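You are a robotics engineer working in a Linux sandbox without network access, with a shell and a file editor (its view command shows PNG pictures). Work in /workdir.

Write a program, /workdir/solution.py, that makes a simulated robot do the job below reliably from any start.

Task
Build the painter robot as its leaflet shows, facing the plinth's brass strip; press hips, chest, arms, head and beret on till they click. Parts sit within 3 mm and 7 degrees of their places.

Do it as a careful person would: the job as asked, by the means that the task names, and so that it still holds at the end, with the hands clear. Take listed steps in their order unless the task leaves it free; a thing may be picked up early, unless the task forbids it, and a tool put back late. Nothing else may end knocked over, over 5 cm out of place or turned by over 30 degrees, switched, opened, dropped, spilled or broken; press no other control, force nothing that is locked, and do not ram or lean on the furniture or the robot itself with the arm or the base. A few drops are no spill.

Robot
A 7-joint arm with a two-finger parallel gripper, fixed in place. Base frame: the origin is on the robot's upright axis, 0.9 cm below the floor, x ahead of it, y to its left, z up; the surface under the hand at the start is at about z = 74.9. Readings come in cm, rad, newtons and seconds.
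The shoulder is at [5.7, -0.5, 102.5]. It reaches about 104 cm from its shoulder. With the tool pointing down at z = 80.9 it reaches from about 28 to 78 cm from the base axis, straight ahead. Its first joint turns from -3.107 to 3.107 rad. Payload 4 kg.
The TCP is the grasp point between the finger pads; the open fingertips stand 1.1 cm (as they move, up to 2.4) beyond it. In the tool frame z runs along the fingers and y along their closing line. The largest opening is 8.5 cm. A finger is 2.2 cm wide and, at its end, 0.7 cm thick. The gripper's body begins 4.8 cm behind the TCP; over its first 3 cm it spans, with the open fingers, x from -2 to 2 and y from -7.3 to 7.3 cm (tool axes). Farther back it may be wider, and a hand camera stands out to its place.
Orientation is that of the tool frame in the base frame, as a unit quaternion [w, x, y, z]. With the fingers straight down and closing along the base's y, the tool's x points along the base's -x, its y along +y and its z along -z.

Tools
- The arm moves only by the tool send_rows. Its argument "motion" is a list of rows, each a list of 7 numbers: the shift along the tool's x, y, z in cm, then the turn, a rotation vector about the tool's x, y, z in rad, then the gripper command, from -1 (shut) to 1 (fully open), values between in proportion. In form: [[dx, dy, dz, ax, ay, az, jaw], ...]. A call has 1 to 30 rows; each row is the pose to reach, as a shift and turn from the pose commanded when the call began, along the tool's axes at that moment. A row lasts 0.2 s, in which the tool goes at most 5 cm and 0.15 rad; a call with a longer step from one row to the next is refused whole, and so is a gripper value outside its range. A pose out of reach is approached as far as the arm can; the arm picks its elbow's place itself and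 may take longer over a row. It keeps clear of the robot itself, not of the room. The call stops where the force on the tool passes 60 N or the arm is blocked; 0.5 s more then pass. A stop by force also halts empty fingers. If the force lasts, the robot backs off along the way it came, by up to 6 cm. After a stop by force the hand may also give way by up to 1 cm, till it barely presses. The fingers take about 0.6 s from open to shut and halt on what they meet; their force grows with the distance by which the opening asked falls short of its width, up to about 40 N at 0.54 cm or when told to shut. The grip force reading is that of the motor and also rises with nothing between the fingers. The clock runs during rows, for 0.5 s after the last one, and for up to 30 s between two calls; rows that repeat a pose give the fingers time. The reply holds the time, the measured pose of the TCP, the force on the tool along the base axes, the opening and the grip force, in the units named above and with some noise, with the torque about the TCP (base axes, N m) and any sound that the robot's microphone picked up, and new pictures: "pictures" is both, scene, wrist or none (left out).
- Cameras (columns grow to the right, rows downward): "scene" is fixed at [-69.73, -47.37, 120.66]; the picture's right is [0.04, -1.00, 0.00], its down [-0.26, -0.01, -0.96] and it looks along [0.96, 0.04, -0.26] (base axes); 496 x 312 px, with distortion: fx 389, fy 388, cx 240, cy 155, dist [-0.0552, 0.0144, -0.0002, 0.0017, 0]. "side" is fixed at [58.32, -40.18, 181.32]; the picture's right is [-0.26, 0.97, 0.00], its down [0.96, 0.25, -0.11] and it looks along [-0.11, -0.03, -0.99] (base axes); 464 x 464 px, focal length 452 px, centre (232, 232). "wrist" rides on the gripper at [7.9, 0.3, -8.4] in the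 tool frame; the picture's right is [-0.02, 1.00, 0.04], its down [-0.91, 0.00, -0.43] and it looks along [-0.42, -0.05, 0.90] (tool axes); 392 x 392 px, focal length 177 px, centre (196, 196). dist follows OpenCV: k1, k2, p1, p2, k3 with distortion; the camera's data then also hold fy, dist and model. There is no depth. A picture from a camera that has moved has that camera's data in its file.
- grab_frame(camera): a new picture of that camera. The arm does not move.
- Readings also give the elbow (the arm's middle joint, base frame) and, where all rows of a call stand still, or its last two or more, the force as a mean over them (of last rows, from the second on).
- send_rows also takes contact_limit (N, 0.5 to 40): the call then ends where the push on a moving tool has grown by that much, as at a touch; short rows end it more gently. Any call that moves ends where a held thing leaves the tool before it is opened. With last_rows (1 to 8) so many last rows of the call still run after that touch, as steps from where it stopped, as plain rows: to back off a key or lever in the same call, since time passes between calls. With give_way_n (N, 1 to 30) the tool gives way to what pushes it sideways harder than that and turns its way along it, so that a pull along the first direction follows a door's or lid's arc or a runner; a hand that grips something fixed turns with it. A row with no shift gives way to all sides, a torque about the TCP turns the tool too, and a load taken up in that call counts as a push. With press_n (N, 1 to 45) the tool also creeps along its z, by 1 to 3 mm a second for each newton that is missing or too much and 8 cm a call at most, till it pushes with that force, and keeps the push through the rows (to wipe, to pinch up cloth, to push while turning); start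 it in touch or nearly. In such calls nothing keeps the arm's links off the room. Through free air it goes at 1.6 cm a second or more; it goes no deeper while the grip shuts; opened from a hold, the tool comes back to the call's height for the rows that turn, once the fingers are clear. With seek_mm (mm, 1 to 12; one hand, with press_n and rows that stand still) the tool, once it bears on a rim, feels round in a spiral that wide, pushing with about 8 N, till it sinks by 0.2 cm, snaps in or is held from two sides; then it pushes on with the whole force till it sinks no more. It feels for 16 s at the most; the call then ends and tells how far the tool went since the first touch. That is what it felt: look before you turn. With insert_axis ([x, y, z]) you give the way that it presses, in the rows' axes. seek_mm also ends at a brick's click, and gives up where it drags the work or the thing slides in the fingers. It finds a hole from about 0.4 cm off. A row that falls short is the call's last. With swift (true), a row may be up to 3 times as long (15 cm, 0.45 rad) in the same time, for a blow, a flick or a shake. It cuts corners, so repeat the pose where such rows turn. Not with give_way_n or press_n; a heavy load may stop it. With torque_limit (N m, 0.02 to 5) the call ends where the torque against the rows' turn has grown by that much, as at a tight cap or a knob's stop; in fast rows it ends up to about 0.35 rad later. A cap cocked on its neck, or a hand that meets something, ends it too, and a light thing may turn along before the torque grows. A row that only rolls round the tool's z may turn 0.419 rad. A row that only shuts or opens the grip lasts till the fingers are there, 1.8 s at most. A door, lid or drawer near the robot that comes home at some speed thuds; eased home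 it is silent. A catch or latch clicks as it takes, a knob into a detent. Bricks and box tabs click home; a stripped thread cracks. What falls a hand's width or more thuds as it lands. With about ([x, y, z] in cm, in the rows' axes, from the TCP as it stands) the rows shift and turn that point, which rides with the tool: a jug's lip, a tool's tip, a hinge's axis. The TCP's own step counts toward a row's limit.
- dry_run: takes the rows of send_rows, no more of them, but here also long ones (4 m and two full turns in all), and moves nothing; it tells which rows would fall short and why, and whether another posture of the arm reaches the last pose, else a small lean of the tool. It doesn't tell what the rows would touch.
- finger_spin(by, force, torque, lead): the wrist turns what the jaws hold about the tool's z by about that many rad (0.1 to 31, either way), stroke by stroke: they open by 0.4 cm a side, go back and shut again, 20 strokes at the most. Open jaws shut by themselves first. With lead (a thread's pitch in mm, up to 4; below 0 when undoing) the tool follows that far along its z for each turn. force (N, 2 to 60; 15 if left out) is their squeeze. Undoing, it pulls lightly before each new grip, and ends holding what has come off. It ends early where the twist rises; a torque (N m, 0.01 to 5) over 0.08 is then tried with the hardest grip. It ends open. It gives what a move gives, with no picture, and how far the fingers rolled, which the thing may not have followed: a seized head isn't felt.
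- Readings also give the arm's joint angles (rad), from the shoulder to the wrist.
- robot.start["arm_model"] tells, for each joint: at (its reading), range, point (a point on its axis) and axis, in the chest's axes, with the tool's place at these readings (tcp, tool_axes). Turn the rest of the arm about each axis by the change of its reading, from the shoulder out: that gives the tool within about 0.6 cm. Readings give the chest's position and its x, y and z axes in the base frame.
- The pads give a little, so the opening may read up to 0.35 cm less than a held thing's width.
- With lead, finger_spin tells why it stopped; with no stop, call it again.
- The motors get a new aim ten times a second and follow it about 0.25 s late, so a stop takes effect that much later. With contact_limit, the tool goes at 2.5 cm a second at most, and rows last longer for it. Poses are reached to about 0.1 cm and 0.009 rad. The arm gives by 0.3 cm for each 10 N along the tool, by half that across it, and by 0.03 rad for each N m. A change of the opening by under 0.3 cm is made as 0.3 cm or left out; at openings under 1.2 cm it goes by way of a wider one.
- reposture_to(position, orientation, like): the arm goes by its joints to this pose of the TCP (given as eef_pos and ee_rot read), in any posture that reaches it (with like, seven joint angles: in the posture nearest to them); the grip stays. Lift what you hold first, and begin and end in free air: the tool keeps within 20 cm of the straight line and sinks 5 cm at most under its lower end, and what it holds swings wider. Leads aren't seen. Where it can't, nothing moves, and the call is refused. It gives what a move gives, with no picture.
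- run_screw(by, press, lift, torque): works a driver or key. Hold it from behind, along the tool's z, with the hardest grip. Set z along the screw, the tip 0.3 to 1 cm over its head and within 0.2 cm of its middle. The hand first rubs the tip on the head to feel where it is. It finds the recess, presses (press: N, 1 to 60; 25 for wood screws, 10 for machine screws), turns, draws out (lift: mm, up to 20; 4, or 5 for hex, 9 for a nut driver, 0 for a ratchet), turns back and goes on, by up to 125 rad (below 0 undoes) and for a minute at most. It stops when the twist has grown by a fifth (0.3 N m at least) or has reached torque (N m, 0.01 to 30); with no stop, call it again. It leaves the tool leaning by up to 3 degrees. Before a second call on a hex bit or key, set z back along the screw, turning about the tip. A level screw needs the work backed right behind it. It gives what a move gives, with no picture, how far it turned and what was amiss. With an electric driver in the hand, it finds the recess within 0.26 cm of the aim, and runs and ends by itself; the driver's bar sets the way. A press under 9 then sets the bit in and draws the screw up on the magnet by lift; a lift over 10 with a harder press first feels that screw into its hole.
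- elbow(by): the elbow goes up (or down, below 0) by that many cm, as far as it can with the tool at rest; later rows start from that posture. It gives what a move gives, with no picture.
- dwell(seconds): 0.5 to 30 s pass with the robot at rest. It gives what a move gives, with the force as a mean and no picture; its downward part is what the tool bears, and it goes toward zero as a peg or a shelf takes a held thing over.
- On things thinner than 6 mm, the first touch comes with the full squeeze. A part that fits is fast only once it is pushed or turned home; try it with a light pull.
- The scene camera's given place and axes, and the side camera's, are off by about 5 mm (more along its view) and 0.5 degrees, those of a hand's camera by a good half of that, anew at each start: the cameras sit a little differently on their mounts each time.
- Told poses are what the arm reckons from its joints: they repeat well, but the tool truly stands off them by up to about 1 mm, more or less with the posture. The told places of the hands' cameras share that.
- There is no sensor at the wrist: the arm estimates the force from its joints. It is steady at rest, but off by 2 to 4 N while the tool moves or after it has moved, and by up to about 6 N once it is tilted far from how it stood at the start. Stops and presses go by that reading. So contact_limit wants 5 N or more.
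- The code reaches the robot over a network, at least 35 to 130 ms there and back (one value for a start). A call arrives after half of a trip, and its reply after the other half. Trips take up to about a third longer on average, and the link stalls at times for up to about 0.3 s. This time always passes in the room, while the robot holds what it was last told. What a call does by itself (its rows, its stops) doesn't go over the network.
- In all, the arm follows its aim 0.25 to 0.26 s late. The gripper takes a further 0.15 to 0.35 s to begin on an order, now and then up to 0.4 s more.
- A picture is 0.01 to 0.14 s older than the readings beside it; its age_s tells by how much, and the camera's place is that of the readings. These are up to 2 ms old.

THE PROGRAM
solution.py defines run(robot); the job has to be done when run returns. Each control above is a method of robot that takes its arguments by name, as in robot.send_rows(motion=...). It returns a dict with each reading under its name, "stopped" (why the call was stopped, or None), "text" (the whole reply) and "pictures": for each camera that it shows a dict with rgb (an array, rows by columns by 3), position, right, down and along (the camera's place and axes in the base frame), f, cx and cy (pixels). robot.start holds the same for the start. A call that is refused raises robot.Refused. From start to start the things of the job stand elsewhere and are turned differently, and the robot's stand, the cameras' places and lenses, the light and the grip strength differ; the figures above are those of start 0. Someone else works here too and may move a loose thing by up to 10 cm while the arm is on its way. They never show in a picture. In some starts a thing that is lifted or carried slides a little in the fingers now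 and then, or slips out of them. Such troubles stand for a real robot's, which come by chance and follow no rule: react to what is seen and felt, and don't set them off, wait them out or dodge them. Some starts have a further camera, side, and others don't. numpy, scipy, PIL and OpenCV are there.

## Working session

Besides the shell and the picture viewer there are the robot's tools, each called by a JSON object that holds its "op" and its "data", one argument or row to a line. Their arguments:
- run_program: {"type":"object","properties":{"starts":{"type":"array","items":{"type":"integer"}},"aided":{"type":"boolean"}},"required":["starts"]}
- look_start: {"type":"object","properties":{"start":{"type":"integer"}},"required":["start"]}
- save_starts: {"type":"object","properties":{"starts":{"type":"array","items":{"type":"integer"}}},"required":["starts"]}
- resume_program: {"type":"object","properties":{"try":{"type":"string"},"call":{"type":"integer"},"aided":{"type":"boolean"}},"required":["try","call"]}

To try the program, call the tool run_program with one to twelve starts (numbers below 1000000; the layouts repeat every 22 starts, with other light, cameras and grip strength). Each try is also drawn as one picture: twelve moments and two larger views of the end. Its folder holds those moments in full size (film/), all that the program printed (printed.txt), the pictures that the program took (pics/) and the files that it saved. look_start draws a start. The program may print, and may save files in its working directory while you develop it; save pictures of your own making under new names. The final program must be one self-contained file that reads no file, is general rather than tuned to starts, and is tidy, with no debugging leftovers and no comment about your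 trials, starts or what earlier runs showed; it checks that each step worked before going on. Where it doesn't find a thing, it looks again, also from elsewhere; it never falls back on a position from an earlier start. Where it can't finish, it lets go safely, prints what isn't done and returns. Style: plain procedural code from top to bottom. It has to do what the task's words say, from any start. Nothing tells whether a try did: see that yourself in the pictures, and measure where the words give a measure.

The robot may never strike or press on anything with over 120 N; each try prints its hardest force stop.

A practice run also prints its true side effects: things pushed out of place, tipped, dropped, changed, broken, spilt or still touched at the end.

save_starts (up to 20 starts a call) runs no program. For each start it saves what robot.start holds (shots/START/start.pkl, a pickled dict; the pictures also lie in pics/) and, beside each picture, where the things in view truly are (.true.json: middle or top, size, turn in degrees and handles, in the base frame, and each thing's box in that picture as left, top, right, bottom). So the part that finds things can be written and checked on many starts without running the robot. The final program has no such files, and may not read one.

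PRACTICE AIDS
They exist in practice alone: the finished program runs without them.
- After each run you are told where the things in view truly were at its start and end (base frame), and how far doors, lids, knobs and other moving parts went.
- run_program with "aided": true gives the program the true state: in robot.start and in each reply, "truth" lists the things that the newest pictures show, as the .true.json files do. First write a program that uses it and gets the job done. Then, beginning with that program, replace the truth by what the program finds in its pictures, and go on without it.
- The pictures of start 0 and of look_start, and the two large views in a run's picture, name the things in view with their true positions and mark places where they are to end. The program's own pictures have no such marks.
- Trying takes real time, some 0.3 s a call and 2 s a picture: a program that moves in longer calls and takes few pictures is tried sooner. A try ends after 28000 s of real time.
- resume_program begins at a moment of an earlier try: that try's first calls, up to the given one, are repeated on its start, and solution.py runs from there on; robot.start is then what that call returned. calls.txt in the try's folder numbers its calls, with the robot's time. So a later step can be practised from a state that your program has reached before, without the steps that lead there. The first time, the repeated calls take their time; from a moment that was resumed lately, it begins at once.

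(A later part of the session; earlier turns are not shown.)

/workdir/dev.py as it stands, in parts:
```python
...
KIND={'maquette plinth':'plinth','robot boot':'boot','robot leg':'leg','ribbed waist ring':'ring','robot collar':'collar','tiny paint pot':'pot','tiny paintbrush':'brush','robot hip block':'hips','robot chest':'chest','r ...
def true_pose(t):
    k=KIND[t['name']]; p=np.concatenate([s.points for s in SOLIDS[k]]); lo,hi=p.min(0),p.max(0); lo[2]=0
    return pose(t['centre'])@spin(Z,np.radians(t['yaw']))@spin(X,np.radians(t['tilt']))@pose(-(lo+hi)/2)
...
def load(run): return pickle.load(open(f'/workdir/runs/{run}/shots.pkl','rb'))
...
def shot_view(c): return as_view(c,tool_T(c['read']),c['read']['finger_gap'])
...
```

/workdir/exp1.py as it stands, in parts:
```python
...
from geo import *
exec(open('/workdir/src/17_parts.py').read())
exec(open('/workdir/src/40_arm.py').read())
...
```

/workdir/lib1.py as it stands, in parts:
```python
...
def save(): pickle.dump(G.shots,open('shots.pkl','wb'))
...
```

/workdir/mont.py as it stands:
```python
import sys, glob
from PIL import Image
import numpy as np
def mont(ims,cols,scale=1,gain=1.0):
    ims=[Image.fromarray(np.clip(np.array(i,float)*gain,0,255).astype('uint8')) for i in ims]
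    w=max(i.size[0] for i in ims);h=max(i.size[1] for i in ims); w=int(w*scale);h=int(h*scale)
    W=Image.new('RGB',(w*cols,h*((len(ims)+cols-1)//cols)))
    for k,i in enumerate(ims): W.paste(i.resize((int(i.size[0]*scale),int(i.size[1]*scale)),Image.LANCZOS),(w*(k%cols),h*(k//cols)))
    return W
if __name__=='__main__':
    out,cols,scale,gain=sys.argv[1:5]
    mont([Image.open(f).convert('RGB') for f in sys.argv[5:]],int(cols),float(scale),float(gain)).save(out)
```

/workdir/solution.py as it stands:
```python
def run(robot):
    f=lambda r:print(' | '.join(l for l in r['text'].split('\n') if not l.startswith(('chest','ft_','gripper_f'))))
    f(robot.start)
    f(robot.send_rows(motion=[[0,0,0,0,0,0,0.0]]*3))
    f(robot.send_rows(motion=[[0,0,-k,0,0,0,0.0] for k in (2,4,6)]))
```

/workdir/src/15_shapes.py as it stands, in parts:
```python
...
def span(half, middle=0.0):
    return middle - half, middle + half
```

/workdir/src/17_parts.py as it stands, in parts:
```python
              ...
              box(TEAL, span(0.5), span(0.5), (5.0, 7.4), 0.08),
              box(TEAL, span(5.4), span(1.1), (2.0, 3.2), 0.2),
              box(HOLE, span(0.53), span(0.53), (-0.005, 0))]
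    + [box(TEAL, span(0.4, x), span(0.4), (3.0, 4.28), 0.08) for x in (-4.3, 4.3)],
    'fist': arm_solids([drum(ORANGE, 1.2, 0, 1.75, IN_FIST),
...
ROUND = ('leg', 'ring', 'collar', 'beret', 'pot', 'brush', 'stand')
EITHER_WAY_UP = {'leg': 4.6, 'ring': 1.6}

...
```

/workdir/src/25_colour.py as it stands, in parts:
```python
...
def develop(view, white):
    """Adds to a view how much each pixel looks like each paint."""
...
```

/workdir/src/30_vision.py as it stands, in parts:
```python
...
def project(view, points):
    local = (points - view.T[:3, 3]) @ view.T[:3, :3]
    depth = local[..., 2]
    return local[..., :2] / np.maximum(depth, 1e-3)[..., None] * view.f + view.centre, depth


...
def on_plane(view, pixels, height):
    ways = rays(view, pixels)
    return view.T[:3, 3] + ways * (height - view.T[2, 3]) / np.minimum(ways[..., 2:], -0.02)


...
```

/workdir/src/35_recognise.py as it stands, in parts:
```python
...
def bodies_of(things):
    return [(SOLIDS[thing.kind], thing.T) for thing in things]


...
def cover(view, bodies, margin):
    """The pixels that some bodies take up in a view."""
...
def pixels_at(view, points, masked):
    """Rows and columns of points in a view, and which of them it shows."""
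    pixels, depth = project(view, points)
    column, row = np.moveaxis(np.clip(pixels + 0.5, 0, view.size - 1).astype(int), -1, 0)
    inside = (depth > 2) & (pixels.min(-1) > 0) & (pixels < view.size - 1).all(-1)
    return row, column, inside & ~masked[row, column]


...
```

```bash
cd /workdir && cat fitgeo.py | head -120; cat runs/007_start22/solution.py; ls runs/007_start22 runs/005_start2 | head -40
```

```text
from geo import *
import glob, copy, sys, re
from mont import mont
src=open('src/30_vision.py').read()
o=src[src.index('def outline'):src.index('def find_edges')].replace('def outline','def outline2').replace('piece.points[ring]','piece.ext[ring]').replace('np.zeros((0, 3))','np.zeros((0, solids[0].ext.shape[1]))').replace('apply(T, points)','apply(T, points[:,:3])')
exec(o)
FIX=dict(plinth=[],boot=['w','h','sole'],leg=['h'],ring=['h'],collar=['h'],hips=['w','d'],chest=['d','sx'],fist=['w','h'],palm=['w','h'],head=['d'],beret=[],pot=['h'],brush=['top'],stand=['h'])
P=copy.deepcopy(P0)
def white_of(S):
    return np.median([np.median(c['rgb'][:220].reshape(-1,3),0) for c in S],0)
inst=[];cams={}
for run in ['005_start2','005_start3']+['007_start%d'%s for s in (22,27,30,33,43)]:
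    S=load(run); cams[run]=np.zeros(6)
    if run<'006':
        w=white_of(S)
        for i in sorted({c['tag'][0] for c in S}):
            cs=[c for c in S if c['tag'][0]==i]
            t=min([t for t in cs[3]['truth'] if t['name']==cs[3]['tag'][1]],key=lambda t:norm(np.array(t['centre'])-cs[3]['read']['eef_pos']))
            if norm((np.array(t['centre'])-cs[3]['read']['eef_pos'])[:2])>1: continue
            n=KIND[t['name']]; vs=[develop(bare_view(c),w) for c in cs]
            inst.append(Record(run=run,n=n,T=true_pose(t,build(n,P[n])),vs=vs,oth=[]))
            if n=='brush' and run=='005_start3':
                T=pose((0,0,-0.4))@inst[-1].T; inst[-1].oth=[(build('stand',P['stand']),T)]
                inst.append(Record(run=run,n='stand',T=T,vs=vs,oth=[(build(n,P[n]),inst[-1].T)]))
    else:
        cs=[c for c in S if c['tag'][0]=='pl']; w=white_of(cs)
        t=[t for t in cs[0]['truth'] if 'plinth' in t['name']][0]
        inst.append(Record(run=run,n='plinth',T=true_pose(t,build('plinth',P['plinth'])),vs=[develop(bare_view(c),w) for c in cs],oth=[]))
    del S
for I in inst:
    for v in I.vs: v.T0=getattr(v,'T0',v.T)
idx={};N=0
for r in cams: idx[r]=N;N+=6
for I in inst: I.i=N;N+=4
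free={n:[k for k in P[n] if k not in FIX[n]] for n in P}
for n in P: idx[n]=N;N+=len(free[n])
for it,win in enumerate([12,9,7,7,6,5,4,4,3,3,2,2,2,2,2]):
    H=np.zeros((N,N));g=np.zeros(N);M={}
    for n in P:
        M[n]=build(n,P[n]); ds=[build(n,{**P[n],k:P[n][k]+1e-3}) for k in free[n]]
        for j,s in enumerate(M[n]): s.ext=np.concatenate([s.points]+[(d[j].points-s.points)/1e-3 for d in ds],1)
        for j,k in enumerate(free[n]):
            w=1e6 if it<3 else 1/0.2**2; H[idx[n]+j,idx[n]+j]+=w; g[idx[n]+j]+=w*(P0[n][k]-P[n][k])
    for r in cams:
        w=1/np.array([.2]*3+[.004]*3)**2; s=slice(idx[r],idx[r]+6); H[s,s]+=np.diag(w); g[s]-=w*cams[r]
    rep=[]
    for I in inst:
        rs=[];I.dbg=[]
        for v in I.vs:
            v.T=v.T0@pose(cams[I.run][:3],cams[I.run][3:])
            L=outline2(v,M[I.n],I.T,I.oth,300); d,c=find_edges(v,L,win); W=apply(I.T,L.points[:,:3]); G=edge_slopes(v,W,L.normals)
            I.dbg.append((L,d,c))
            Gc=G@v.T[:3,:3]; Wc=apply(inv(v.T),W)
            J=np.c_[-Gc,-np.cross(Wc,Gc),G,np.cross(W-I.T[:3,3],G)[:,2],np.einsum('nkc,nc->nk',L.points[:,3:].reshape(len(d),-1,3),G@I.T[:3,:3])]
            ii=np.r_[idx[I.run]+np.arange(6),I.i+np.arange(4),idx[I.n]+np.arange(len(free[I.n]))]
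            w=c/(1+(d/(win/4))**2); H[np.ix_(ii,ii)]+=J.T@(J*w[:,None]); g[ii]+=J.T@(w*d); rs+=list(abs(d[c>0.3]))
        rep.append('%s %.2f'%(I.n,np.median(rs)))
    x=np.linalg.solve(H+1e-3*np.eye(N),g)
    for r in cams: cams[r]+=x[idx[r]:idx[r]+6]
    for I in inst: I.T=nudged(I.T,np.r_[x[I.i:I.i+3],0,0,x[I.i+3]],I.T[:3,3])
    for n in P:
        for j,k in enumerate(free[n]): P[n][k]+=x[idx[n]+j]
print(rep)
for r in cams: print(r,cams[r].round(4),[round(float(apply(I.T,np.concatenate([s.points for s in M[I.n]]))[:,2].min()),2) for I in inst if I.run==r])
for n in P: print(n,' '.join('%s=%.3f'%kv for kv in P[n].items()))
ims=[]
for I in inst:
  if I.n=='plinth':
    for j in (1,3)[:1+(I.run>'007_start30')]:
        v=I.vs[j];L,d,c=I.dbg[j]; lo=L.pixels.min(0)-5;hi=L.pixels.max(0)+5; s=500/(hi-lo).max()
        im=cv2.warpAffine(v.rgb,np.array([[s,0,-lo[0]*s],[0,s,-lo[1]*s]]),(500,500),flags=cv2.INTER_CUBIC)
        for p,cc,dd in zip(L.pixels,c,d): cv2.circle(im,tuple(np.round((p-lo)*s).astype(int)),1,(0,255,0) if cc>0.3 and abs(dd)<0.6 else (255,0,255),-1)
        ims.append(im)
mont(ims,3,1,1.8).save('pics/a.png')
import sys; sys.path.insert(0,'/workdir')
from lib1 import *
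def run(robot):
    init(robot)
    T=robot.start['truth']; tz=74.2
    p,R=pose(); a0=np.arctan2(p[1],p[0]-6)
    move([p[0],p[1],tz+37])
    def at(a,r,h,t): return np.array([6+r*np.cos(a),r*np.sin(a),tz+h]),downR(a)@Ry(t)
    for k,a in enumerate(np.clip(a0+np.radians(np.arange(-80,81,20)),-2.9,2.9)):
        repo(*at(a,37,36,0.35)) if k==0 else None
        move(*at(a,37,36,0.35),step=4.5,astep=0.14,hold=1); snap(('in',k))
    c=np.array(T[0]['centre']); az=np.arctan2(c[1],c[0]-6)
    for k,a in enumerate(az+np.radians(np.arange(48,-49,-16))):
        move(*at(a,58,33,0.25),step=4.5,astep=0.14,hold=1); snap(('out',k))
    c=np.array([u for u in G.shots[-4]['truth'] if 'plinth' in u['name']][0]['centre'])
    move(*at(az,55,33,0.25))
    for k,(y,tr,tt) in enumerate([(0,0.55,0),(-0.9,0.3,0.4),(-1.9,0.45,0),(-1.9,0.05,-0.15),(-0.9,0.1,-0.4),(0,0,0),(0.9,0.1,0.4),(1.9,0.05,0.15),(1.9,0.45,0),(0.9,0.3,-0.4)]):
        for e in np.arange(0,0.6,0.05):
            R=Rz(az)@Ry(-tr-e)@Rx(tt)@downR(y); P=np.array([c[0],c[1],tz+15.5])-R[:,2]*2
            q=ik(P,R)
            if q is not None and q[3]>0.45: break
        move(P,R,hold=2); snap(('pl',k))
    for j in (0.3,-0.3,-1):
        grip(j); move(P,R,hold=1); snap(('jaw',j))
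    G.shots[0]['T']=T
    save()
runs/005_start2:
calls.txt
film
film.png
pics
printed.txt
shots.pkl
solution.py

runs/007_start22:
calls.txt
film
film.png
pics
printed.txt
shots.pkl
solution.py
```

```bash
cd /workdir && cat mont.py && cat > v.py <<'E'
from dev import *
S=load('007_start29')
ims=[c['rgb'] for c in S if c['tag'][0] in('in','out')]
mont(ims,4,1,1.3).save('pics/a.png')
print([c['tag'] for c in S])
E
OMP_NUM_THREADS=1 python v.py; cat lg.py
```

```text
import sys, glob
from PIL import Image
import numpy as np
def mont(ims,cols,scale=1,gain=1.0):
    ims=[Image.fromarray(np.clip(np.array(i,float)*gain,0,255).astype('uint8')) for i in ims]
    w=max(i.size[0] for i in ims);h=max(i.size[1] for i in ims); w=int(w*scale);h=int(h*scale)
    W=Image.new('RGB',(w*cols,h*((len(ims)+cols-1)//cols)))
    for k,i in enumerate(ims): W.paste(i.resize((int(i.size[0]*scale),int(i.size[1]*scale)),Image.LANCZOS),(w*(k%cols),h*(k//cols)))
    return W
if __name__=='__main__':
    out,cols,scale,gain=sys.argv[1:5]
    mont([Image.open(f).convert('RGB') for f in sys.argv[5:]],int(cols),float(scale),float(gain)).save(out)
[('in', 0), ('in', 1), ('in', 2), ('in', 3), ('in', 4), ('in', 5), ('in', 6), ('in', 7), ('in', 8), ('out', 0), ('out', 1), ('out', 2), ('out', 3), ('out', 4), ('out', 5), ('out', 6), ('pl', 0), ('pl', 1), ('pl', 2), ('pl', 3), ('pl', 4), ('pl', 5), ('pl', 6), ('pl', 7), ('pl', 8), ('pl', 9), ('jaw', 0.3), ('jaw', -0.3), ('jaw', -1)]
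import sys,re
o=''
for l in open(sys.argv[1]):
    l=re.sub(r' +',' ',l.strip()).replace('[ ','[').replace(' ]',']')
    if l.startswith('hop'):
        v=[round(float(x)*100) for x in re.search(r'\[(.*)\]',l).group(1).split()]; o+=' (%d %d %d)%s'%(*v,'' if 'stopped' in l else '!')
    elif l.startswith('press'):
        a,b=re.findall(r'\[(.*?)\]',l); o+=' p%s/%.0f%s'%(a.split()[2],float(b.split()[2]),'*' if 'True' in l else '')
    else: o+=('\n' if l.startswith('==') else ' | ')+l
print(o)
```

View /workdir/pics/a.png

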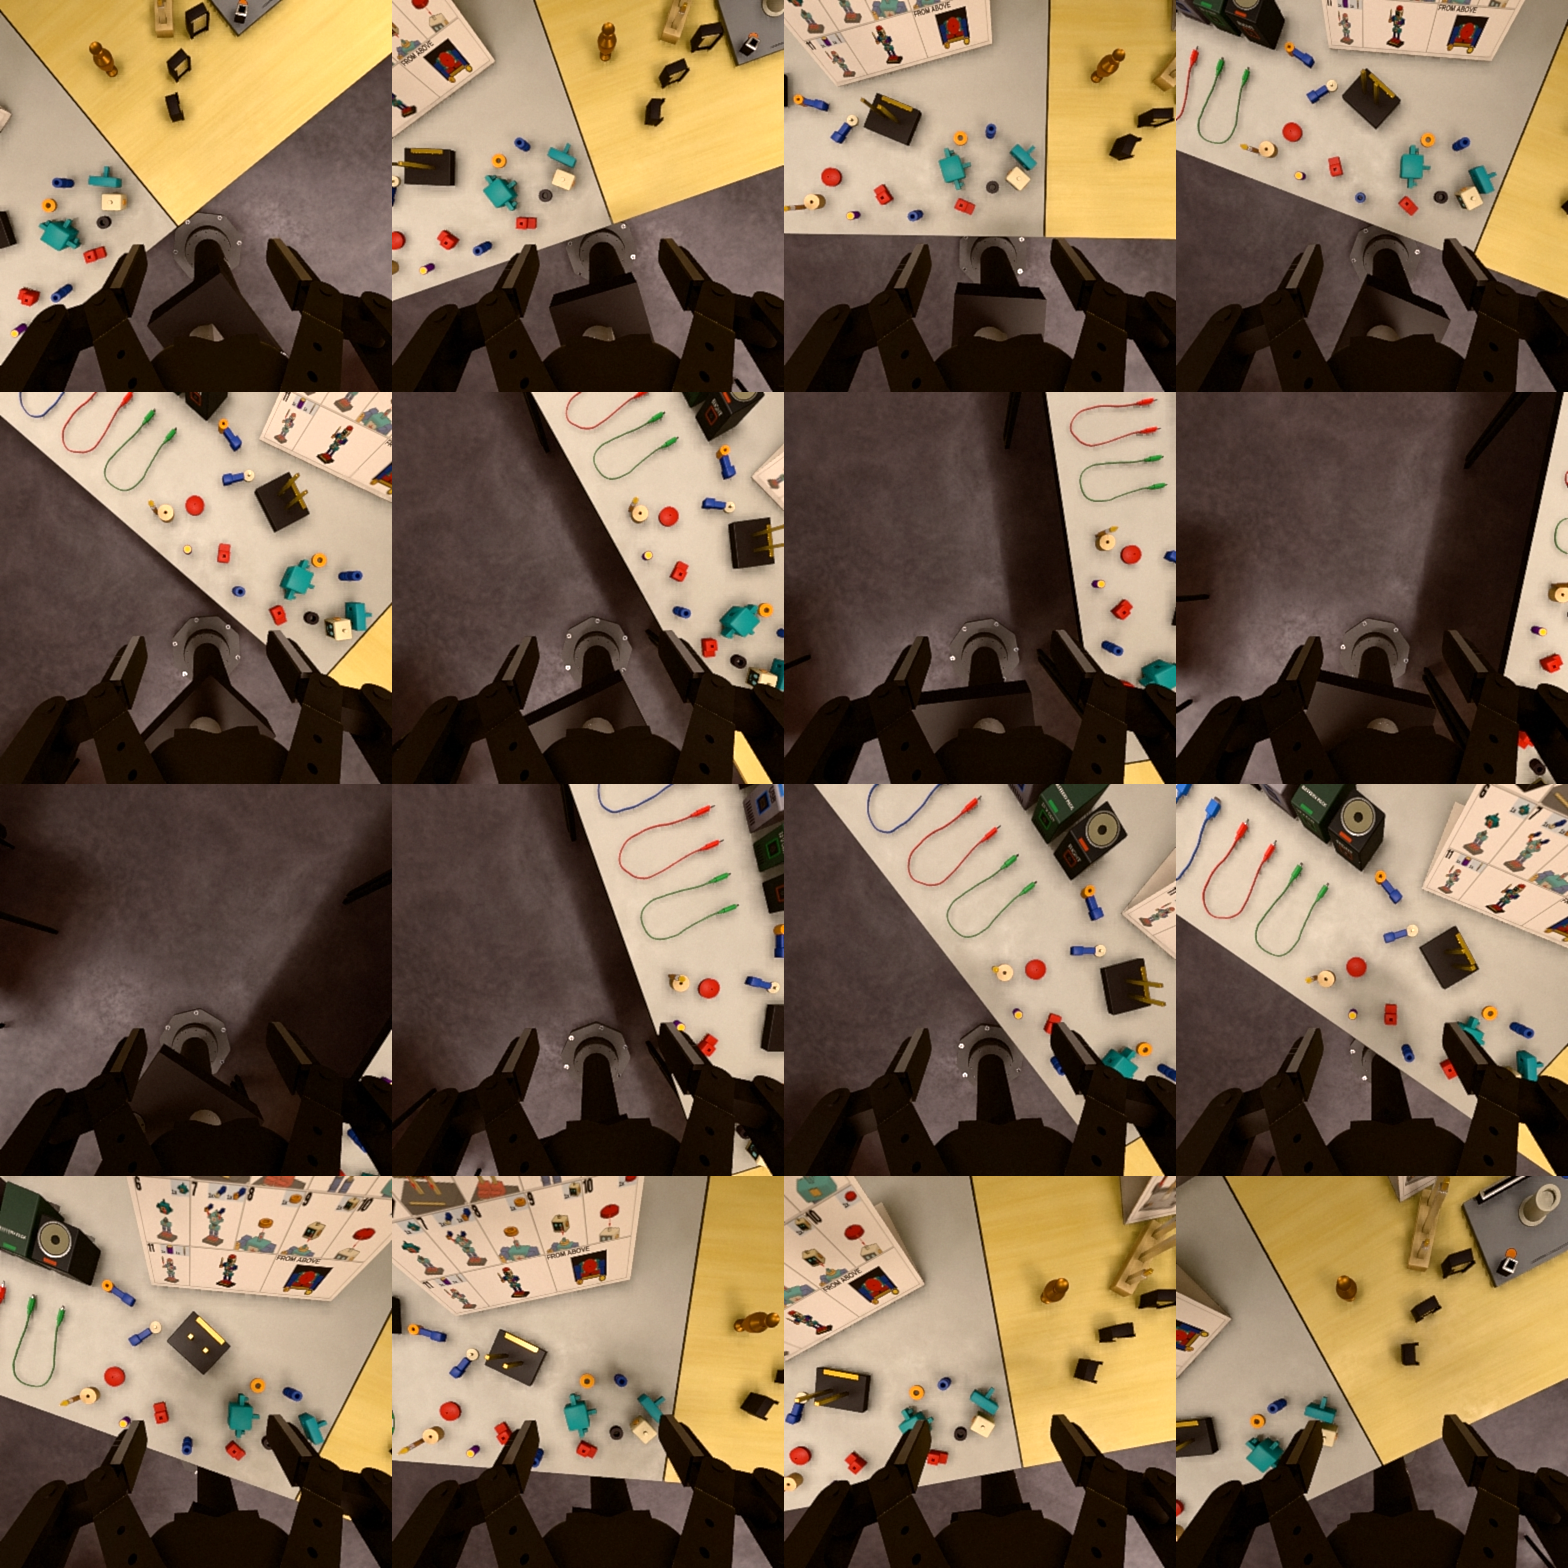

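View /workdir/start0/pics/000_scene.png

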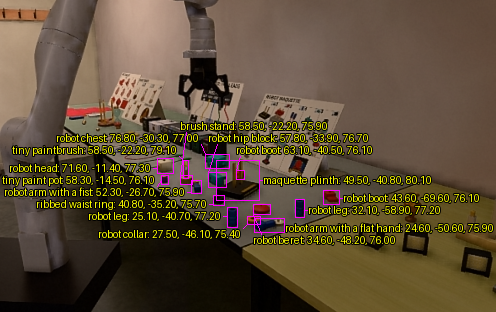

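```bash
cd /workdir && cat > v.py <<'E'
from dev import *
S=load('006_start13')
print([c['tag'] for c in S])
ims=[c['rgb'] for c in S][::max(1,len(S)//12)][:12]
mont(ims,4,1,1.3).save('pics/a.png')
E
OMP_NUM_THREADS=1 python v.py; ls runs/015_start20 runs/015_start20/film; ls runs/015_start20/pics | wc -l; cat runs/015_start20/printed.txt | cut -c1-150
```

```text
[(-1, 'gripper', 0, 1), (-1, 'gripper', 0, 1), (-1, 'gripper', 0, 0.3), (-1, 'gripper', 0, 0.3), (-1, 'gripper', 0, -0.3), (-1, 'gripper', 0, -0.3), (-1, 'gripper', 0, -1), (-1, 'gripper', 0, -1), (-1, 'gripper', 1, 1), (-1, 'gripper', 1, 1), (-1, 'gripper', 1, 0.3), (-1, 'gripper', 1, 0.3), (-1, 'gripper', 1, -0.3), (-1, 'gripper', 1, -0.3), (-1, 'gripper', 1, -1), (-1, 'gripper', 1, -1), (1, 'robot boot', 'pre'), (1, 'robot boot', 'open'), (1, 'robot boot', 'shut'), (1, 'robot boot', 'lift'), (1, 'robot boot', 0), (1, 'robot boot', 'held'), (1, 'robot boot', 1), (1, 'robot boot', 2), (1, 'robot boot', 3), (1, 'robot boot', 'back'), (4, 'robot leg', 'pre'), (4, 'robot leg', 'open'), (4, 'robot leg', 'shut'), (4, 'robot leg', 'lift'), (4, 'robot leg', 0), (4, 'robot leg', 'held'), (4, 'robot leg', 1), (4, 'robot leg', 2), (4, 'robot leg', 3), (4, 'robot leg', 'back'), (5, 'ribbed waist ring', 'pre'), (5, 'ribbed waist ring', 'open'), (5, 'ribbed waist ring', 'shut'), (5, 'ribbed waist ring', 'lift'), (5, 'ribbed waist ring', 0), (5, 'ribbed waist ring', 'held'), (5, 'ribbed waist ring', 1), (5, 'ribbed waist ring', 2), (5, 'ribbed waist ring', 3), (5, 'ribbed waist ring', 'back'), (6, 'robot collar', 'pre'), (6, 'robot collar', 'open'), (6, 'robot collar', 'shut'), (6, 'robot collar', 'lift'), (6, 'robot collar', 0), (6, 'robot collar', 'held'), (6, 'robot collar', 1), (6, 'robot collar', 2), (6, 'robot collar',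 3), (6, 'robot collar', 'back'), (7, 'tiny paint pot', 'pre'), (7, 'tiny paint pot', 'open'), (7, 'tiny paint pot', 'shut'), (7, 'tiny paint pot', 'lift'), (7, 'tiny paint pot', 0), (7, 'tiny paint pot', 'held'), (7, 'tiny paint pot', 1), (7, 'tiny paint pot', 2), (7, 'tiny paint pot', 3), (7, 'tiny paint pot', 'back'), (8, 'tiny paintbrush', 'pre'), (8, 'tiny paintbrush', 'open'), (8, 'tiny paintbrush', 'shut'), (8, 'tiny paintbrush', 'lift'), (8, 'tiny paintbrush', 0), (8, 'tiny paintbrush', 'held'), (8, 'tiny paintbrush', 1), (8, 'tiny paintbrush', 2), (8, 'tiny paintbrush', 3), (8, 'tiny paintbrush', 'back'), (9, 'robot hip block', 'pre'), (9, 'robot hip block', 'open'), (9, 'robot hip block', 'shut'), (9, 'robot hip block', 'lift'), (9, 'robot hip block', 0), (9, 'robot hip block', 'held'), (9, 'robot hip block', 1), (9, 'robot hip block', 2), (9, 'robot hip block', 3), (9, 'robot hip block', 'back'), (10, 'robot chest', 'pre'), (10, 'robot chest', 'open'), (10, 'robot chest', 'shut'), (10, 'robot chest', 'lift'), (10, 'robot chest', 0), (10, 'robot chest', 'held'), (10, 'robot chest', 1), (10, 'robot chest', 2), (10, 'robot chest', 3), (10, 'robot chest', 'back'), (11, 'robot arm with a fist', 'pre'), (11, 'robot arm with a fist', 'open'), (11, 'robot arm with a fist', 'shut'), (11, 'robot arm with a fist', 'lift'), (11, 'robot arm with a fist', 0), (11, 'robot arm with a fist', 'held'), (11, 'robot arm with a fist', 1), (11, 'robot arm with a fist', 2), (11, 'robot arm with a fist', 3), (11, 'robot arm with a fist', 'back'), (12, 'robot arm with a flat hand', 'pre'), (12, 'robot arm with a flat hand', 'open'), (12, 'robot arm with a flat hand', 'shut'), (12, 'robot arm with a flat hand', 'lift'), (12, 'robot arm with a flat hand', 0), (12, 'robot arm with a flat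 hand', 'held'), (12, 'robot arm with a flat hand', 1), (12, 'robot arm with a flat hand', 2), (12, 'robot arm with a flat hand', 3), (12, 'robot arm with a flat hand', 'back'), (13, 'robot head', 'pre'), (13, 'robot head', 'open'), (13, 'robot head', 'shut'), (13, 'robot head', 'lift'), (13, 'robot head', 0), (13, 'robot head', 'held'), (13, 'robot head', 1), (13, 'robot head', 2), (13, 'robot head', 3), (13, 'robot head', 'back'), (14, 'robot beret', 'pre'), (14, 'robot beret', 'open'), (14, 'robot beret', 'shut'), (14, 'robot beret', 'lift'), (14, 'robot beret', 0), (14, 'robot beret', 'held'), (14, 'robot beret', 1), (14, 'robot beret', 2), (14, 'robot beret', 3), (14, 'robot beret', 'back')]
runs/015_start20:
calls.txt
film
film.png
log.txt
pics
printed.txt
solution.py

runs/015_start20/film:
00_0s.png
01_188s.png
02_307s.png
03_319s.png
04_329s.png
05_337s.png
06_344s.png
07_360s.png
08_368s.png
09_368s.png
10_395s.png
11_416s.png
696
boot [-0.05 -0.08 -0.04] 0 False
boot [ 0.01 -0.   -0.04] 0 False
leg [ 0.02 -0.09 -0.04] 0 False
left leg moved 5.5
leg [-0.07 -0.1  -0.04] 0 False
hips the hips slipped from the fingers
hips [-0.   -0.02 -0.04] 0 True
ring [ 0.04 -0.12 -0.04] 0 False
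chest the fingers met something beside the chest
chest the fingers met something beside the chest
chest the fingers met something beside the chest
chest the fingers met something beside the chest
chest the fingers met something beside the chest
chest the fingers met something beside the chest
chest [  4.12 -10.59 -11.22] 90 False
arm with the fist no grip on the arm with the fist leads to its place
arm with the fist no grip on the arm with the fist leads to its place
arm with the fist no grip on the arm with the fist leads to its place
arm with the fist no grip on the arm with the fist leads to its place
arm with the fist no grip on the arm with the fist leads to its place
arm with the fist no grip on the arm with the fist leads to its place
arm with the fist no grip on the arm with the fist leads to its place
fist [  5.24 -24.3  -16.51] 0 False
arm with the flat hand no grip on the arm with the flat hand leads to its place
arm with the flat hand no grip on the arm with the flat hand leads to its place
arm with the flat hand no grip on the arm with the flat hand leads to its place
arm with the flat hand no grip on the arm with the flat hand leads to its place
arm with the flat hand no grip on the arm with the flat hand leads to its place
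arm with the flat hand no grip on the arm with the flat hand leads to its place
arm with the flat hand no grip on the arm with the flat hand leads to its place
palm [-21.07 -20.92 -16.51] 0 False
collar no grip on the collar leads to its place
collar no grip on the collar leads to its place
collar no grip on the collar leads to its place
collar no grip on the collar leads to its place
collar no grip on the collar leads to its place
collar no grip on the collar leads to its place
collar no grip on the collar leads to its place
collar [-27.36 -24.97 -18.52] 0 False
odd {'name': 'robot head', 'centre': [63.7, -10.1, 75.8], 'size': [5.4, 4.0, 4.8], 'yaw': 171.0, 'tilt': 90, 'foot_top_z': [73.8, 77.8]}
```

View /workdir/pics/a.png

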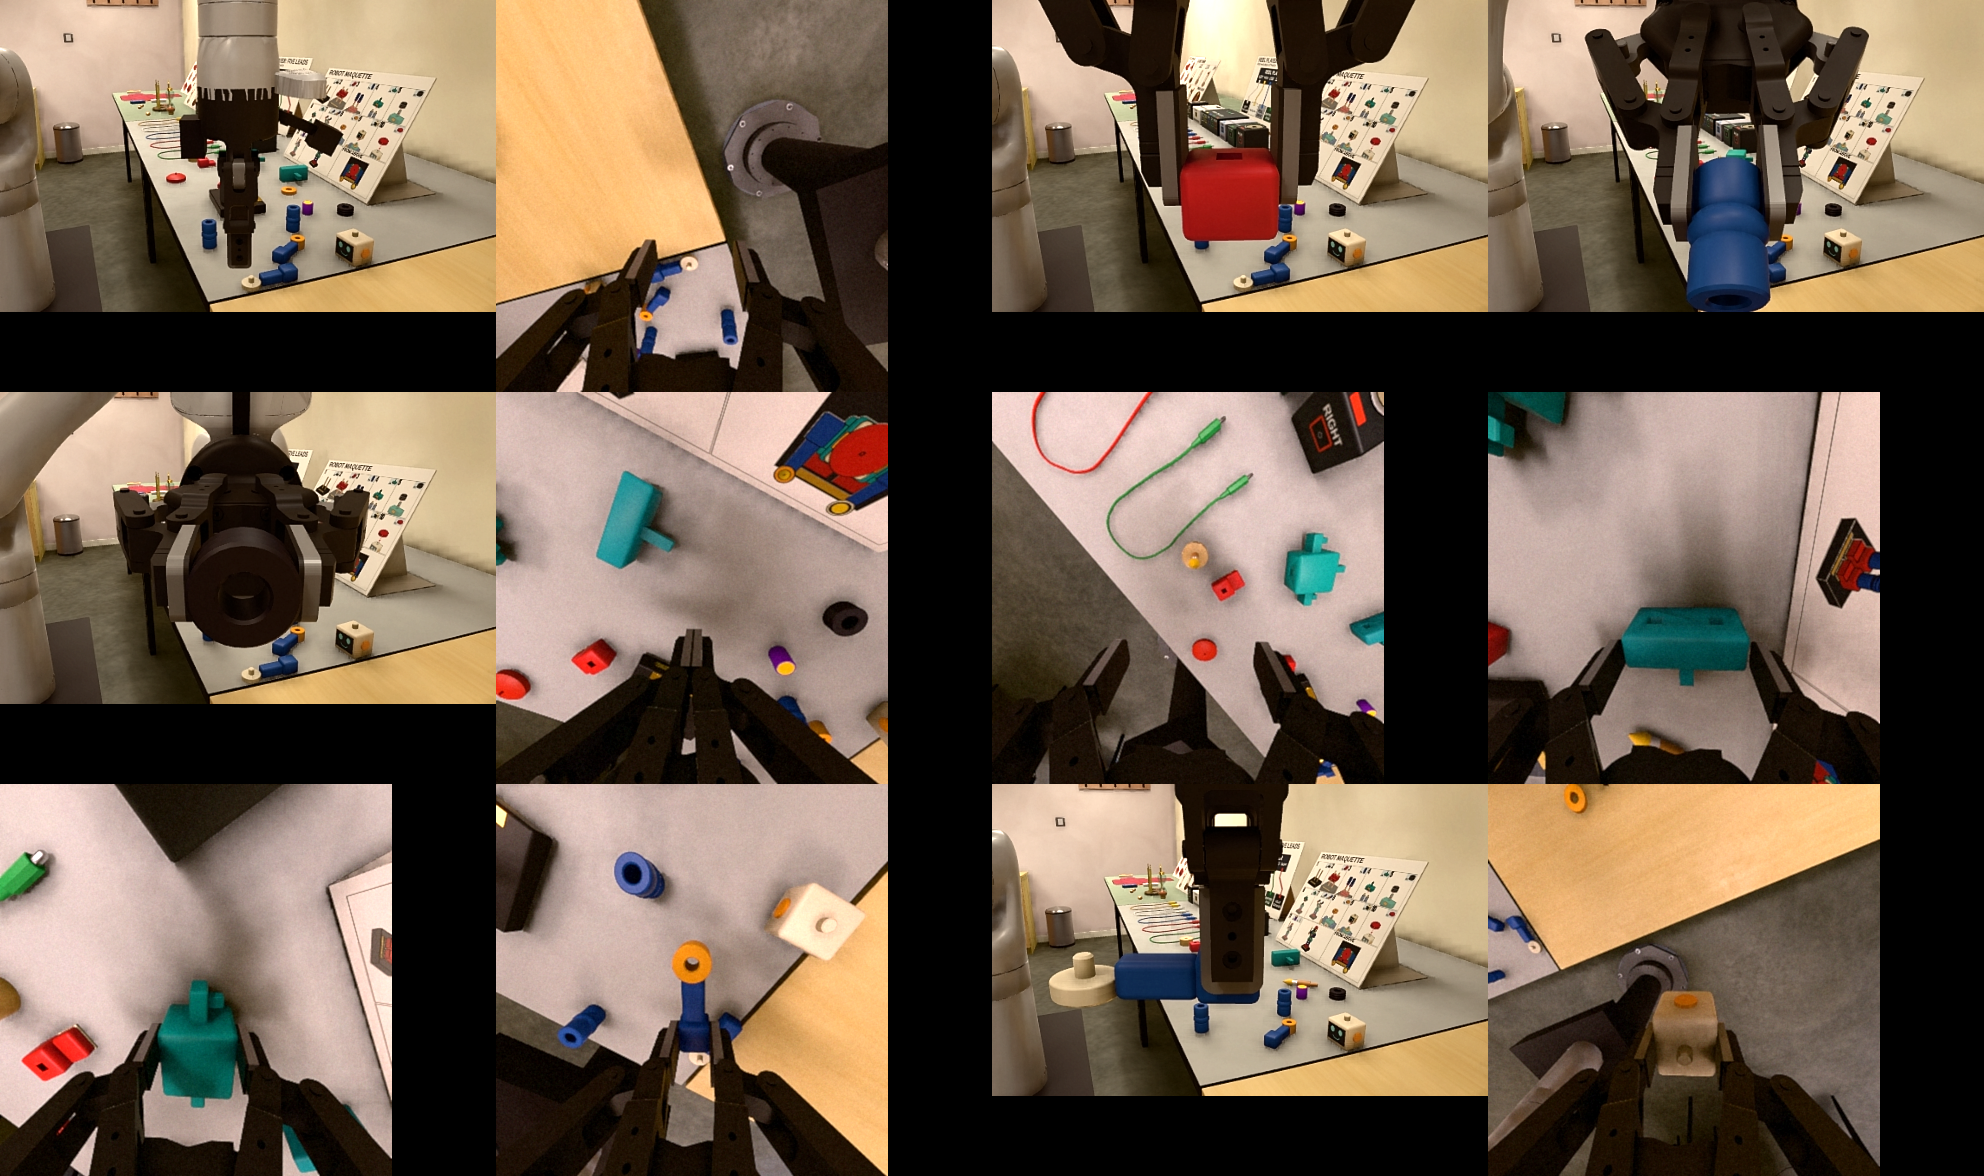

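```bash
cd /workdir && cat > v.py <<'E'
from dev import *
S=load('006_start13')
ims=[c['rgb'] for c in S if c['tag'][0] in (10,14,13) and c['tag'][2] in (0,1,2,3)]
mont(ims,4,1,1.3).save('pics/a.png')
E
OMP_NUM_THREADS=1 python v.py; cat runs/015_start3/printed.txt | cut -c1-100 | uniq; ls runs/015_start3/pics | tail -3;  cat runs/015_start16/printed.txt | cut -c1-100 | uniq
```

```text
boot [ 0.02 -0.02 -0.14] 0 False
boot [ 0.06  0.06 -0.14] 0 False
leg [-0.05  0.07 -0.14] 0 False
leg [-0.02  0.15 -0.14] 0 False
hips [-0.01  0.08 -0.03] 0 True
waist ring the ring slipped from the fingers
odd {'name': 'ribbed waist ring', 'centre': [36.5, 38.9, 75.3], 'size': [3.4, 3.2, 1.6], 'yaw': -139
216_scene.png
217_wrist.json
217_wrist.png
boot [-0.07  0.03 -0.04] 0 False
boot [-0.05 -0.01 -0.04] 0 False
leg [-0.    0.02 -0.04] 0 False
leg [-0.03  0.12 -0.04] 0 False
hips [-0.04  0.04  0.06] 0 True
ring [-0.1  -0.05  0.06] 0 False
chest [-0.04  0.03 -0.01] 0 True
fist [-0.04  0.04 -0.01] 0 True
arm with the flat hand the fingers met something beside the palm
palm [-55.97   9.5  -16.51] 0 True
collar the fingers did not get the collar
collar [-55.77  17.41 -18.52] 0 True
head [0.2  0.15 0.55] 7 False
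beret the fingers did not get the beret
beret [-32.67   3.58 -23.59] 0 False
paint pot the fingers did not get the pot
pot [-35.81  -6.02 -17.29] 0 False
brush the fingers met something beside the brush
brush [  5.82  15.65 -16.32] 0 False
```

View /workdir/pics/a.png

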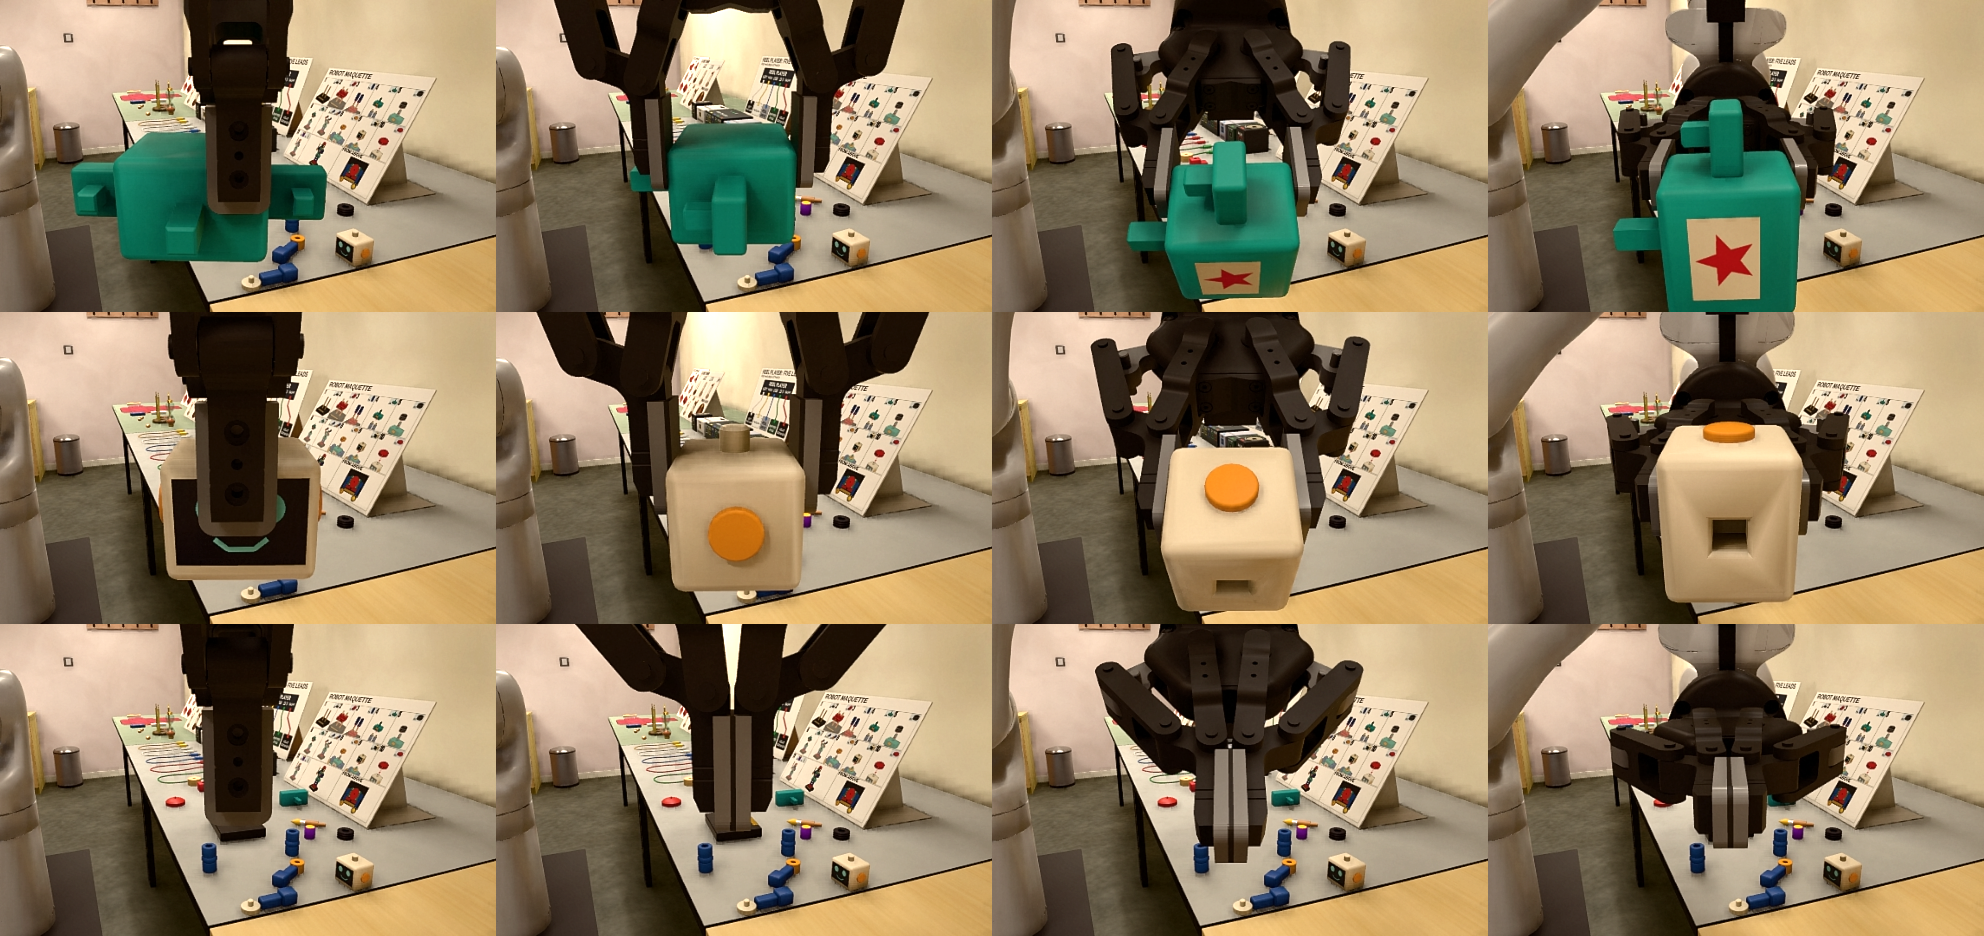

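```bash
cd /workdir && grep -h held runs/015_start*/log.txt | cut -c1-48 | awk '{$1=$1};1' | tr '\n' ';' | cut -c1-2500
python - <<'E'
import re
p='/workdir/src/17_parts.py'; s=open(p).read()
s=s.replace("""              box(TEAL, span(5.4), span(1.1), (2.0, 3.2), 0.2),
""","""              box(TEAL, span(5.4), span(1.1), (2.0, 3.2), 0.2),
              box(CREAM, span(1.6), (-2.12, -2.1), (1.45, 3.95)),
""")
s=s.replace("""EITHER_WAY_UP = {""","""FRONT_MARKED = ('hips', 'chest', 'head')
EITHER_WAY_UP = {""")
open(p,'w').write(s)
E
cat > src/38_map.py <<'E'

# ---------------------------------------------------------------- the table and its clutter

MAP_REACH = 115


def table_white(views):
    """The colour of the table: that of the bright, nearly grey pixels beside the teal parts."""
    samples = []
    for view in views:
        hue, saturation, value = cv2.split(cv2.cvtColor(view.rgb.astype(np.float32),
                                                        cv2.COLOR_RGB2HSV))
        teal = ndimage.binary_erosion((abs(hue - 185) < 45) & (saturation > 0.45) & (value > 25))
        near = ndimage.distance_transform_edt(~teal) + (0 if teal.any() else np.inf)
        samples.append(view.rgb[(near > 6) & (near < 20) & (saturation < 0.45) & ~view.blocked])
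    samples = np.concatenate(samples)
    if len(samples) < 100:
        samples = np.concatenate([view.rgb[~view.blocked] for view in views])
    return np.median(samples[samples.sum(1) >= np.percentile(samples.sum(1), 30)], axis=0)


def hull_of(mask):
    filled = np.zeros(mask.shape, np.uint8)
    if mask.any():
        cv2.fillConvexPoly(filled, cv2.convexHull(np.argwhere(mask)[:, ::-1].astype(np.int32)), 1)
    return filled > 0


def plain_cells(grid, views, things):
    """For each cell of the table's plane: the share of views that show something there, and
    its colour. Things already known count as bare table."""
    seen, marked, shade = np.zeros(grid.shape[:2]), 0, 0
    for view in views:
        row, column, shown = pixels_at(view, grid, view.blocked)
        shown &= norm(grid - view.T[:3, 3], axis=2) < 72
        known = cover(view, bodies_of(things), 5)
        soft = cv2.GaussianBlur(view.shade, (0, 0), 1.2)
        rough = cv2.morphologyEx(np.log(soft + 0.1), cv2.MORPH_GRADIENT, np.ones((5, 5))).max(2)
        seen += shown
        marked += shown & (((rough > 0.16) | (soft.max(2) < 0.35)) & ~known)[row, column]
        shade += np.where(known[..., None], 1, soft)[row, column] * shown[..., None]
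    return np.where(seen, marked, 1) / np.maximum(seen, 1), shade / np.maximum(seen, 1)[..., None]


def map_table(bot, views):
    """Finds the bare table, how high anything unknown on it can be, and spots worth a look."""
    steps = np.arange(-MAP_REACH, MAP_REACH + 1)
    grid = np.stack(np.meshgrid(steps, steps, [bot.table], indexing='ij'), -1)[:, :, 0]
    marked, shade = plain_cells(grid, views, bot.things)
    labels, _ = ndimage.label(ndimage.binary_opening(marked == 0))
    ground, grey = np.zeros((2,) + labels.shape, bool)
    for k in np.flatnonzero(np.bincount(labels.ravel())[1:] > 60) + 1:
        colour = np.median(shade[labels == k], axis=0)
        ground[labels == k] = colour.max() > 0.62
        grey[labels == k] = colour.max() > 0.62 and colour.min() > 0.93 * colour.max()
    benches = ndimage.binary_erosion(hull_of(ground), iterations=2)
    height, standing = np.zeros(labels.shape), benches & ~ground
    for level in np.arange(1, 30, 2):
        height[standing] = level
        points, free = grid[standing] + Z * level, False
        for view in views:
            behind = on_plane(view, project(view, points)[0], bot.table)
            free |= ground[cell_of(behind)] & pixels_at(view, points, view.blocked)[2]
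        standing[standing] = ~free
    coarse = ndimage.maximum_filter(height, 2)[::2, ::2]
    below = ndimage.minimum_filter(coarse, 3)
    bot.clutter = np.concatenate([
        grid[::2, ::2][(coarse == level) | ((coarse > level) & (below < level))] + Z * level
        for level in np.arange(1, 30, 2)])
    room = ndimage.distance_transform_edt(grey)[::2, ::2]
    bot.bare = np.c_[grid[::2, ::2, :2][room > 2], room[room > 2]]
    bot.yard = ndimage.binary_dilation(hull_of(grey), iterations=2) & (
        ndimage.minimum_filter(height, 7) < 16)
    blobs, _ = ndimage.label(benches & (marked > 0.6))
    bot.leads = [grid[blobs == k + 1].mean(0) for k, window in enumerate(ndimage.find_objects(blobs))
                 if 1 < min(blobs[window].shape) and max(blobs[window].shape) < 16]
    LOG(keep=dict(marked=marked, shade=shade, ground=ground, grey=grey, height=height))


def cell_of(points):
    cells = np.clip(np.round(points[..., :2]).astype(int) + MAP_REACH, 0, 2 * MAP_REACH)
    return cells[..., 0], cells[..., 1]
E
cat >> dev.py <<'E'
KEEP={}
def LOG(*a,keep=None):
    if keep: KEEP.update(keep)
    else: print(*a)
def survey_of(s):
    S=load('007_start%d'%s); cs=[c for c in S if c['tag'][0] in('in','out')]
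    th={}
    for c in cs:
        for t in c['truth']: th[(t['name'],tuple(t['centre']))]=t
    th=list(th.values()); tz=[t for t in th if 'plinth' in t['name']][0]['foot_top_z'][0]
    return S,[shot_view(c) for c in cs],th,tz
E
cat > tmap.py <<'E'
from dev import *
ims=[]
for s in map(int,sys.argv[1:]):
    S,vs,th,tz=survey_of(s)
    w0=np.median([np.median(c['rgb'][:220].reshape(-1,3),0) for c in S if c['tag'][0]=='pl'],0)
    w=table_white(vs[:9])
    for v in vs: develop(v,w)
    for known in (0,1):
        bot=Record(table=tz,things=[Record(kind=KIND[t['name']],T=true_pose(t)) for t in th if t['name'] in KIND and (KIND[t['name']]=='plinth' or known and KIND[t['name']] not in('pot','brush'))])
        t0=time.time(); map_table(bot,vs)
        a=np.clip(KEEP['shade']*160,0,255); a[KEEP['grey']]=(170,200,170); h=KEEP['height']
        a[h>0]=cv2.applyColorMap((h*8).astype('uint8'),cv2.COLORMAP_JET)[h>0][:,::-1]
        a[bot.yard^ndimage.binary_erosion(bot.yard)]=255
        for l in bot.leads: i,j=cell_of(l); a[i-1:i+1,j-1:j+1]=(255,0,255)
        for t in th: i,j=cell_of(np.array(t['centre'])); a[i,j]=0
        ims.append(a[::-1,::-1][:160])
    print(s,w0,w,len(bot.clutter),len(bot.leads),round(time.time()-t0,1),[t['name'] for t in th if not bot.yard[cell_of(np.array(t['centre']))]])
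mont(ims,4,2).save('pics/a.png')
E
OMP_NUM_THREADS=1 python tmap.py 22 24 27 29 30 32 33 37 42 43
```

```text
held (82.0, 0) [-0.04 0.11 -0.01] q [ 0.782 0.;TROUBLE the boot slipped from the fingers time:;TROUBLE the boot slipped from the fingers time:;held (82.0, 0) [0. 0.03 0.05] q [ 0.321 0.559;held (-53.0, 0) [-0.01 0.01 0.01] q [ 0.253 0;held (127.0, 1) [-0.07 0.01 -0.03] q [ 0.288 0;held (82.0, 1) [0.13 0.19 0.13] q [ 0.543 0.511;held (-8.0, 0) [0.01 0.03 0.05] q [ 0.079 0.518;held (40.0, 90) [-0.09 0.14 0.03] q [ 0.546 0;held (39.0, 0) [-0.05 -0.01 -0.08] q [ 0.979 1.;held (82.0, 0) [-0.06 0.14 -0.08] q [ 0.04 0.;held (83.0, 2) [ 0.11 -0.05 0.11] q [ 0.14 0.;held (81.0, 5) [-0.14 0.05 0.63] q [ 0.038 0.;held (-56.0, 2) [ 0.04 0.07 -0.08] q [ 0.038 0;held (37.0, 1) [-0.07 0.04 -0.01] q [ 0.454 0.;held (-161.0, 1) [-0.06 -0.05 0.03] q [ 0.18;held (36.0, 0) [-0.11 0.08 0.02] q [-0.269 0.;held (36.0, 1) [-0.03 0.1 -0.33] q [-0.19 1.;held (172.0, 1) [ 0.01 0.08 -0.04] q [-0.122 1;held (-9.0, 0) [-0.14 0.07 0.1 ] q [-0.166 1.;held (36.0, 0) [-0.05 0.12 -0.04] q [ 0.173 0.;held (-106.0, 0) [-0. 0.19 -0.01] q [-0.079;held (173.0, 90) [-0.04 0.06 0.02] q [-0.133;held (36.0, 0) [-0. 0.14 -0.14] q [ 0.569 0.;held (36.0, 0) [-0.04 0.02 0.09] q [-0.12 1.;held (33.0, 2) [-0.21 0.17 -0.08] q [ 0.033 0.;held (-28.0, 0) [-0.01 -0.04 0.04] q [-0.545 0;held (-27.0, 0) [-0.11 0.02 -0.17] q [-0.517 0;held (-100.0, 0) [ 0.02 -0.05 0.19] q [-0.501;held (-12.0, 0) [-0.04 -0.01 0.03] q [-0.508 0;TROUBLE the hips slipped from the fingers time:;held (-27.0, 0) [-0.02 0.03 0.03] q [-0.483 0;held (79.0, 0) [ 0.04 -0.05 -0. ] q [-0.468 0.;held (-38.0, 91) [-0.11 0.06 -0.04] q [-0.702;held (-127.0, 1) [ 0.01 0.03 -0.02] q [-0.419;held (171.0, 96) [-0.37 -2.41 -0.14] q [ 0.511;held (-21.0, 0) [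 0.14 -0.06 0.1 ] q [-0.056 0;held (-21.0, 0) [-0.05 -0.03 0.06] q [ 0.319 0;held (-111.0, 0) [-0.12 0.03 0.09] q [ 0.389;held (-6.0, 0) [0.01 0.08 0.07] q [ 0.344 0.644;held (43.0, 0) [-0.1 0.06 0.01] q [ 1. 1.;held (-21.0, 0) [ 0.03 0.08 -0.29] q [ 0.305 0;TROUBLE the ring slipped from the fingers time:;
22 [137.5 125.5 118.5] [145. 134. 127.] 3745 10 0.4 ['mini lamp']
24 [119.  121.5 113. ] [132. 134. 126.] 5005 23 0.4 ['leaflet']
27 [126.5 117.  111. ] [140. 131. 125.] 5452 17 0.4 ['robot boot', 'robot collar', 'robot arm with a fist', 'robot beret', 'leaflet']
29 [151.  134.5 116.5] [167. 149. 129.] 4681 18 0.4 ['mini lamp', 'leaflet', 'bronze urn']
30 [164.5 148.5 136.5] [169. 156. 144.] 4738 23 0.4 ['leaflet']
32 [125.  109.   99.5] [135. 119. 111.] 3994 14 0.4 []
33 [146.  130.5 103.5] [158. 142. 114.] 4744 13 0.4 ['leaflet', 'mini lamp']
37 [151.5 139.5 120. ] [158. 148. 128.] 8967 45 0.5 ['leaflet']
42 [113.  110.5 108. ] [121. 120. 118.] 11794 46 0.5 []
43 [159. 148. 132.] [173. 163. 149.] 4873 16 0.4 ['leaflet', 'mini lamp']
```

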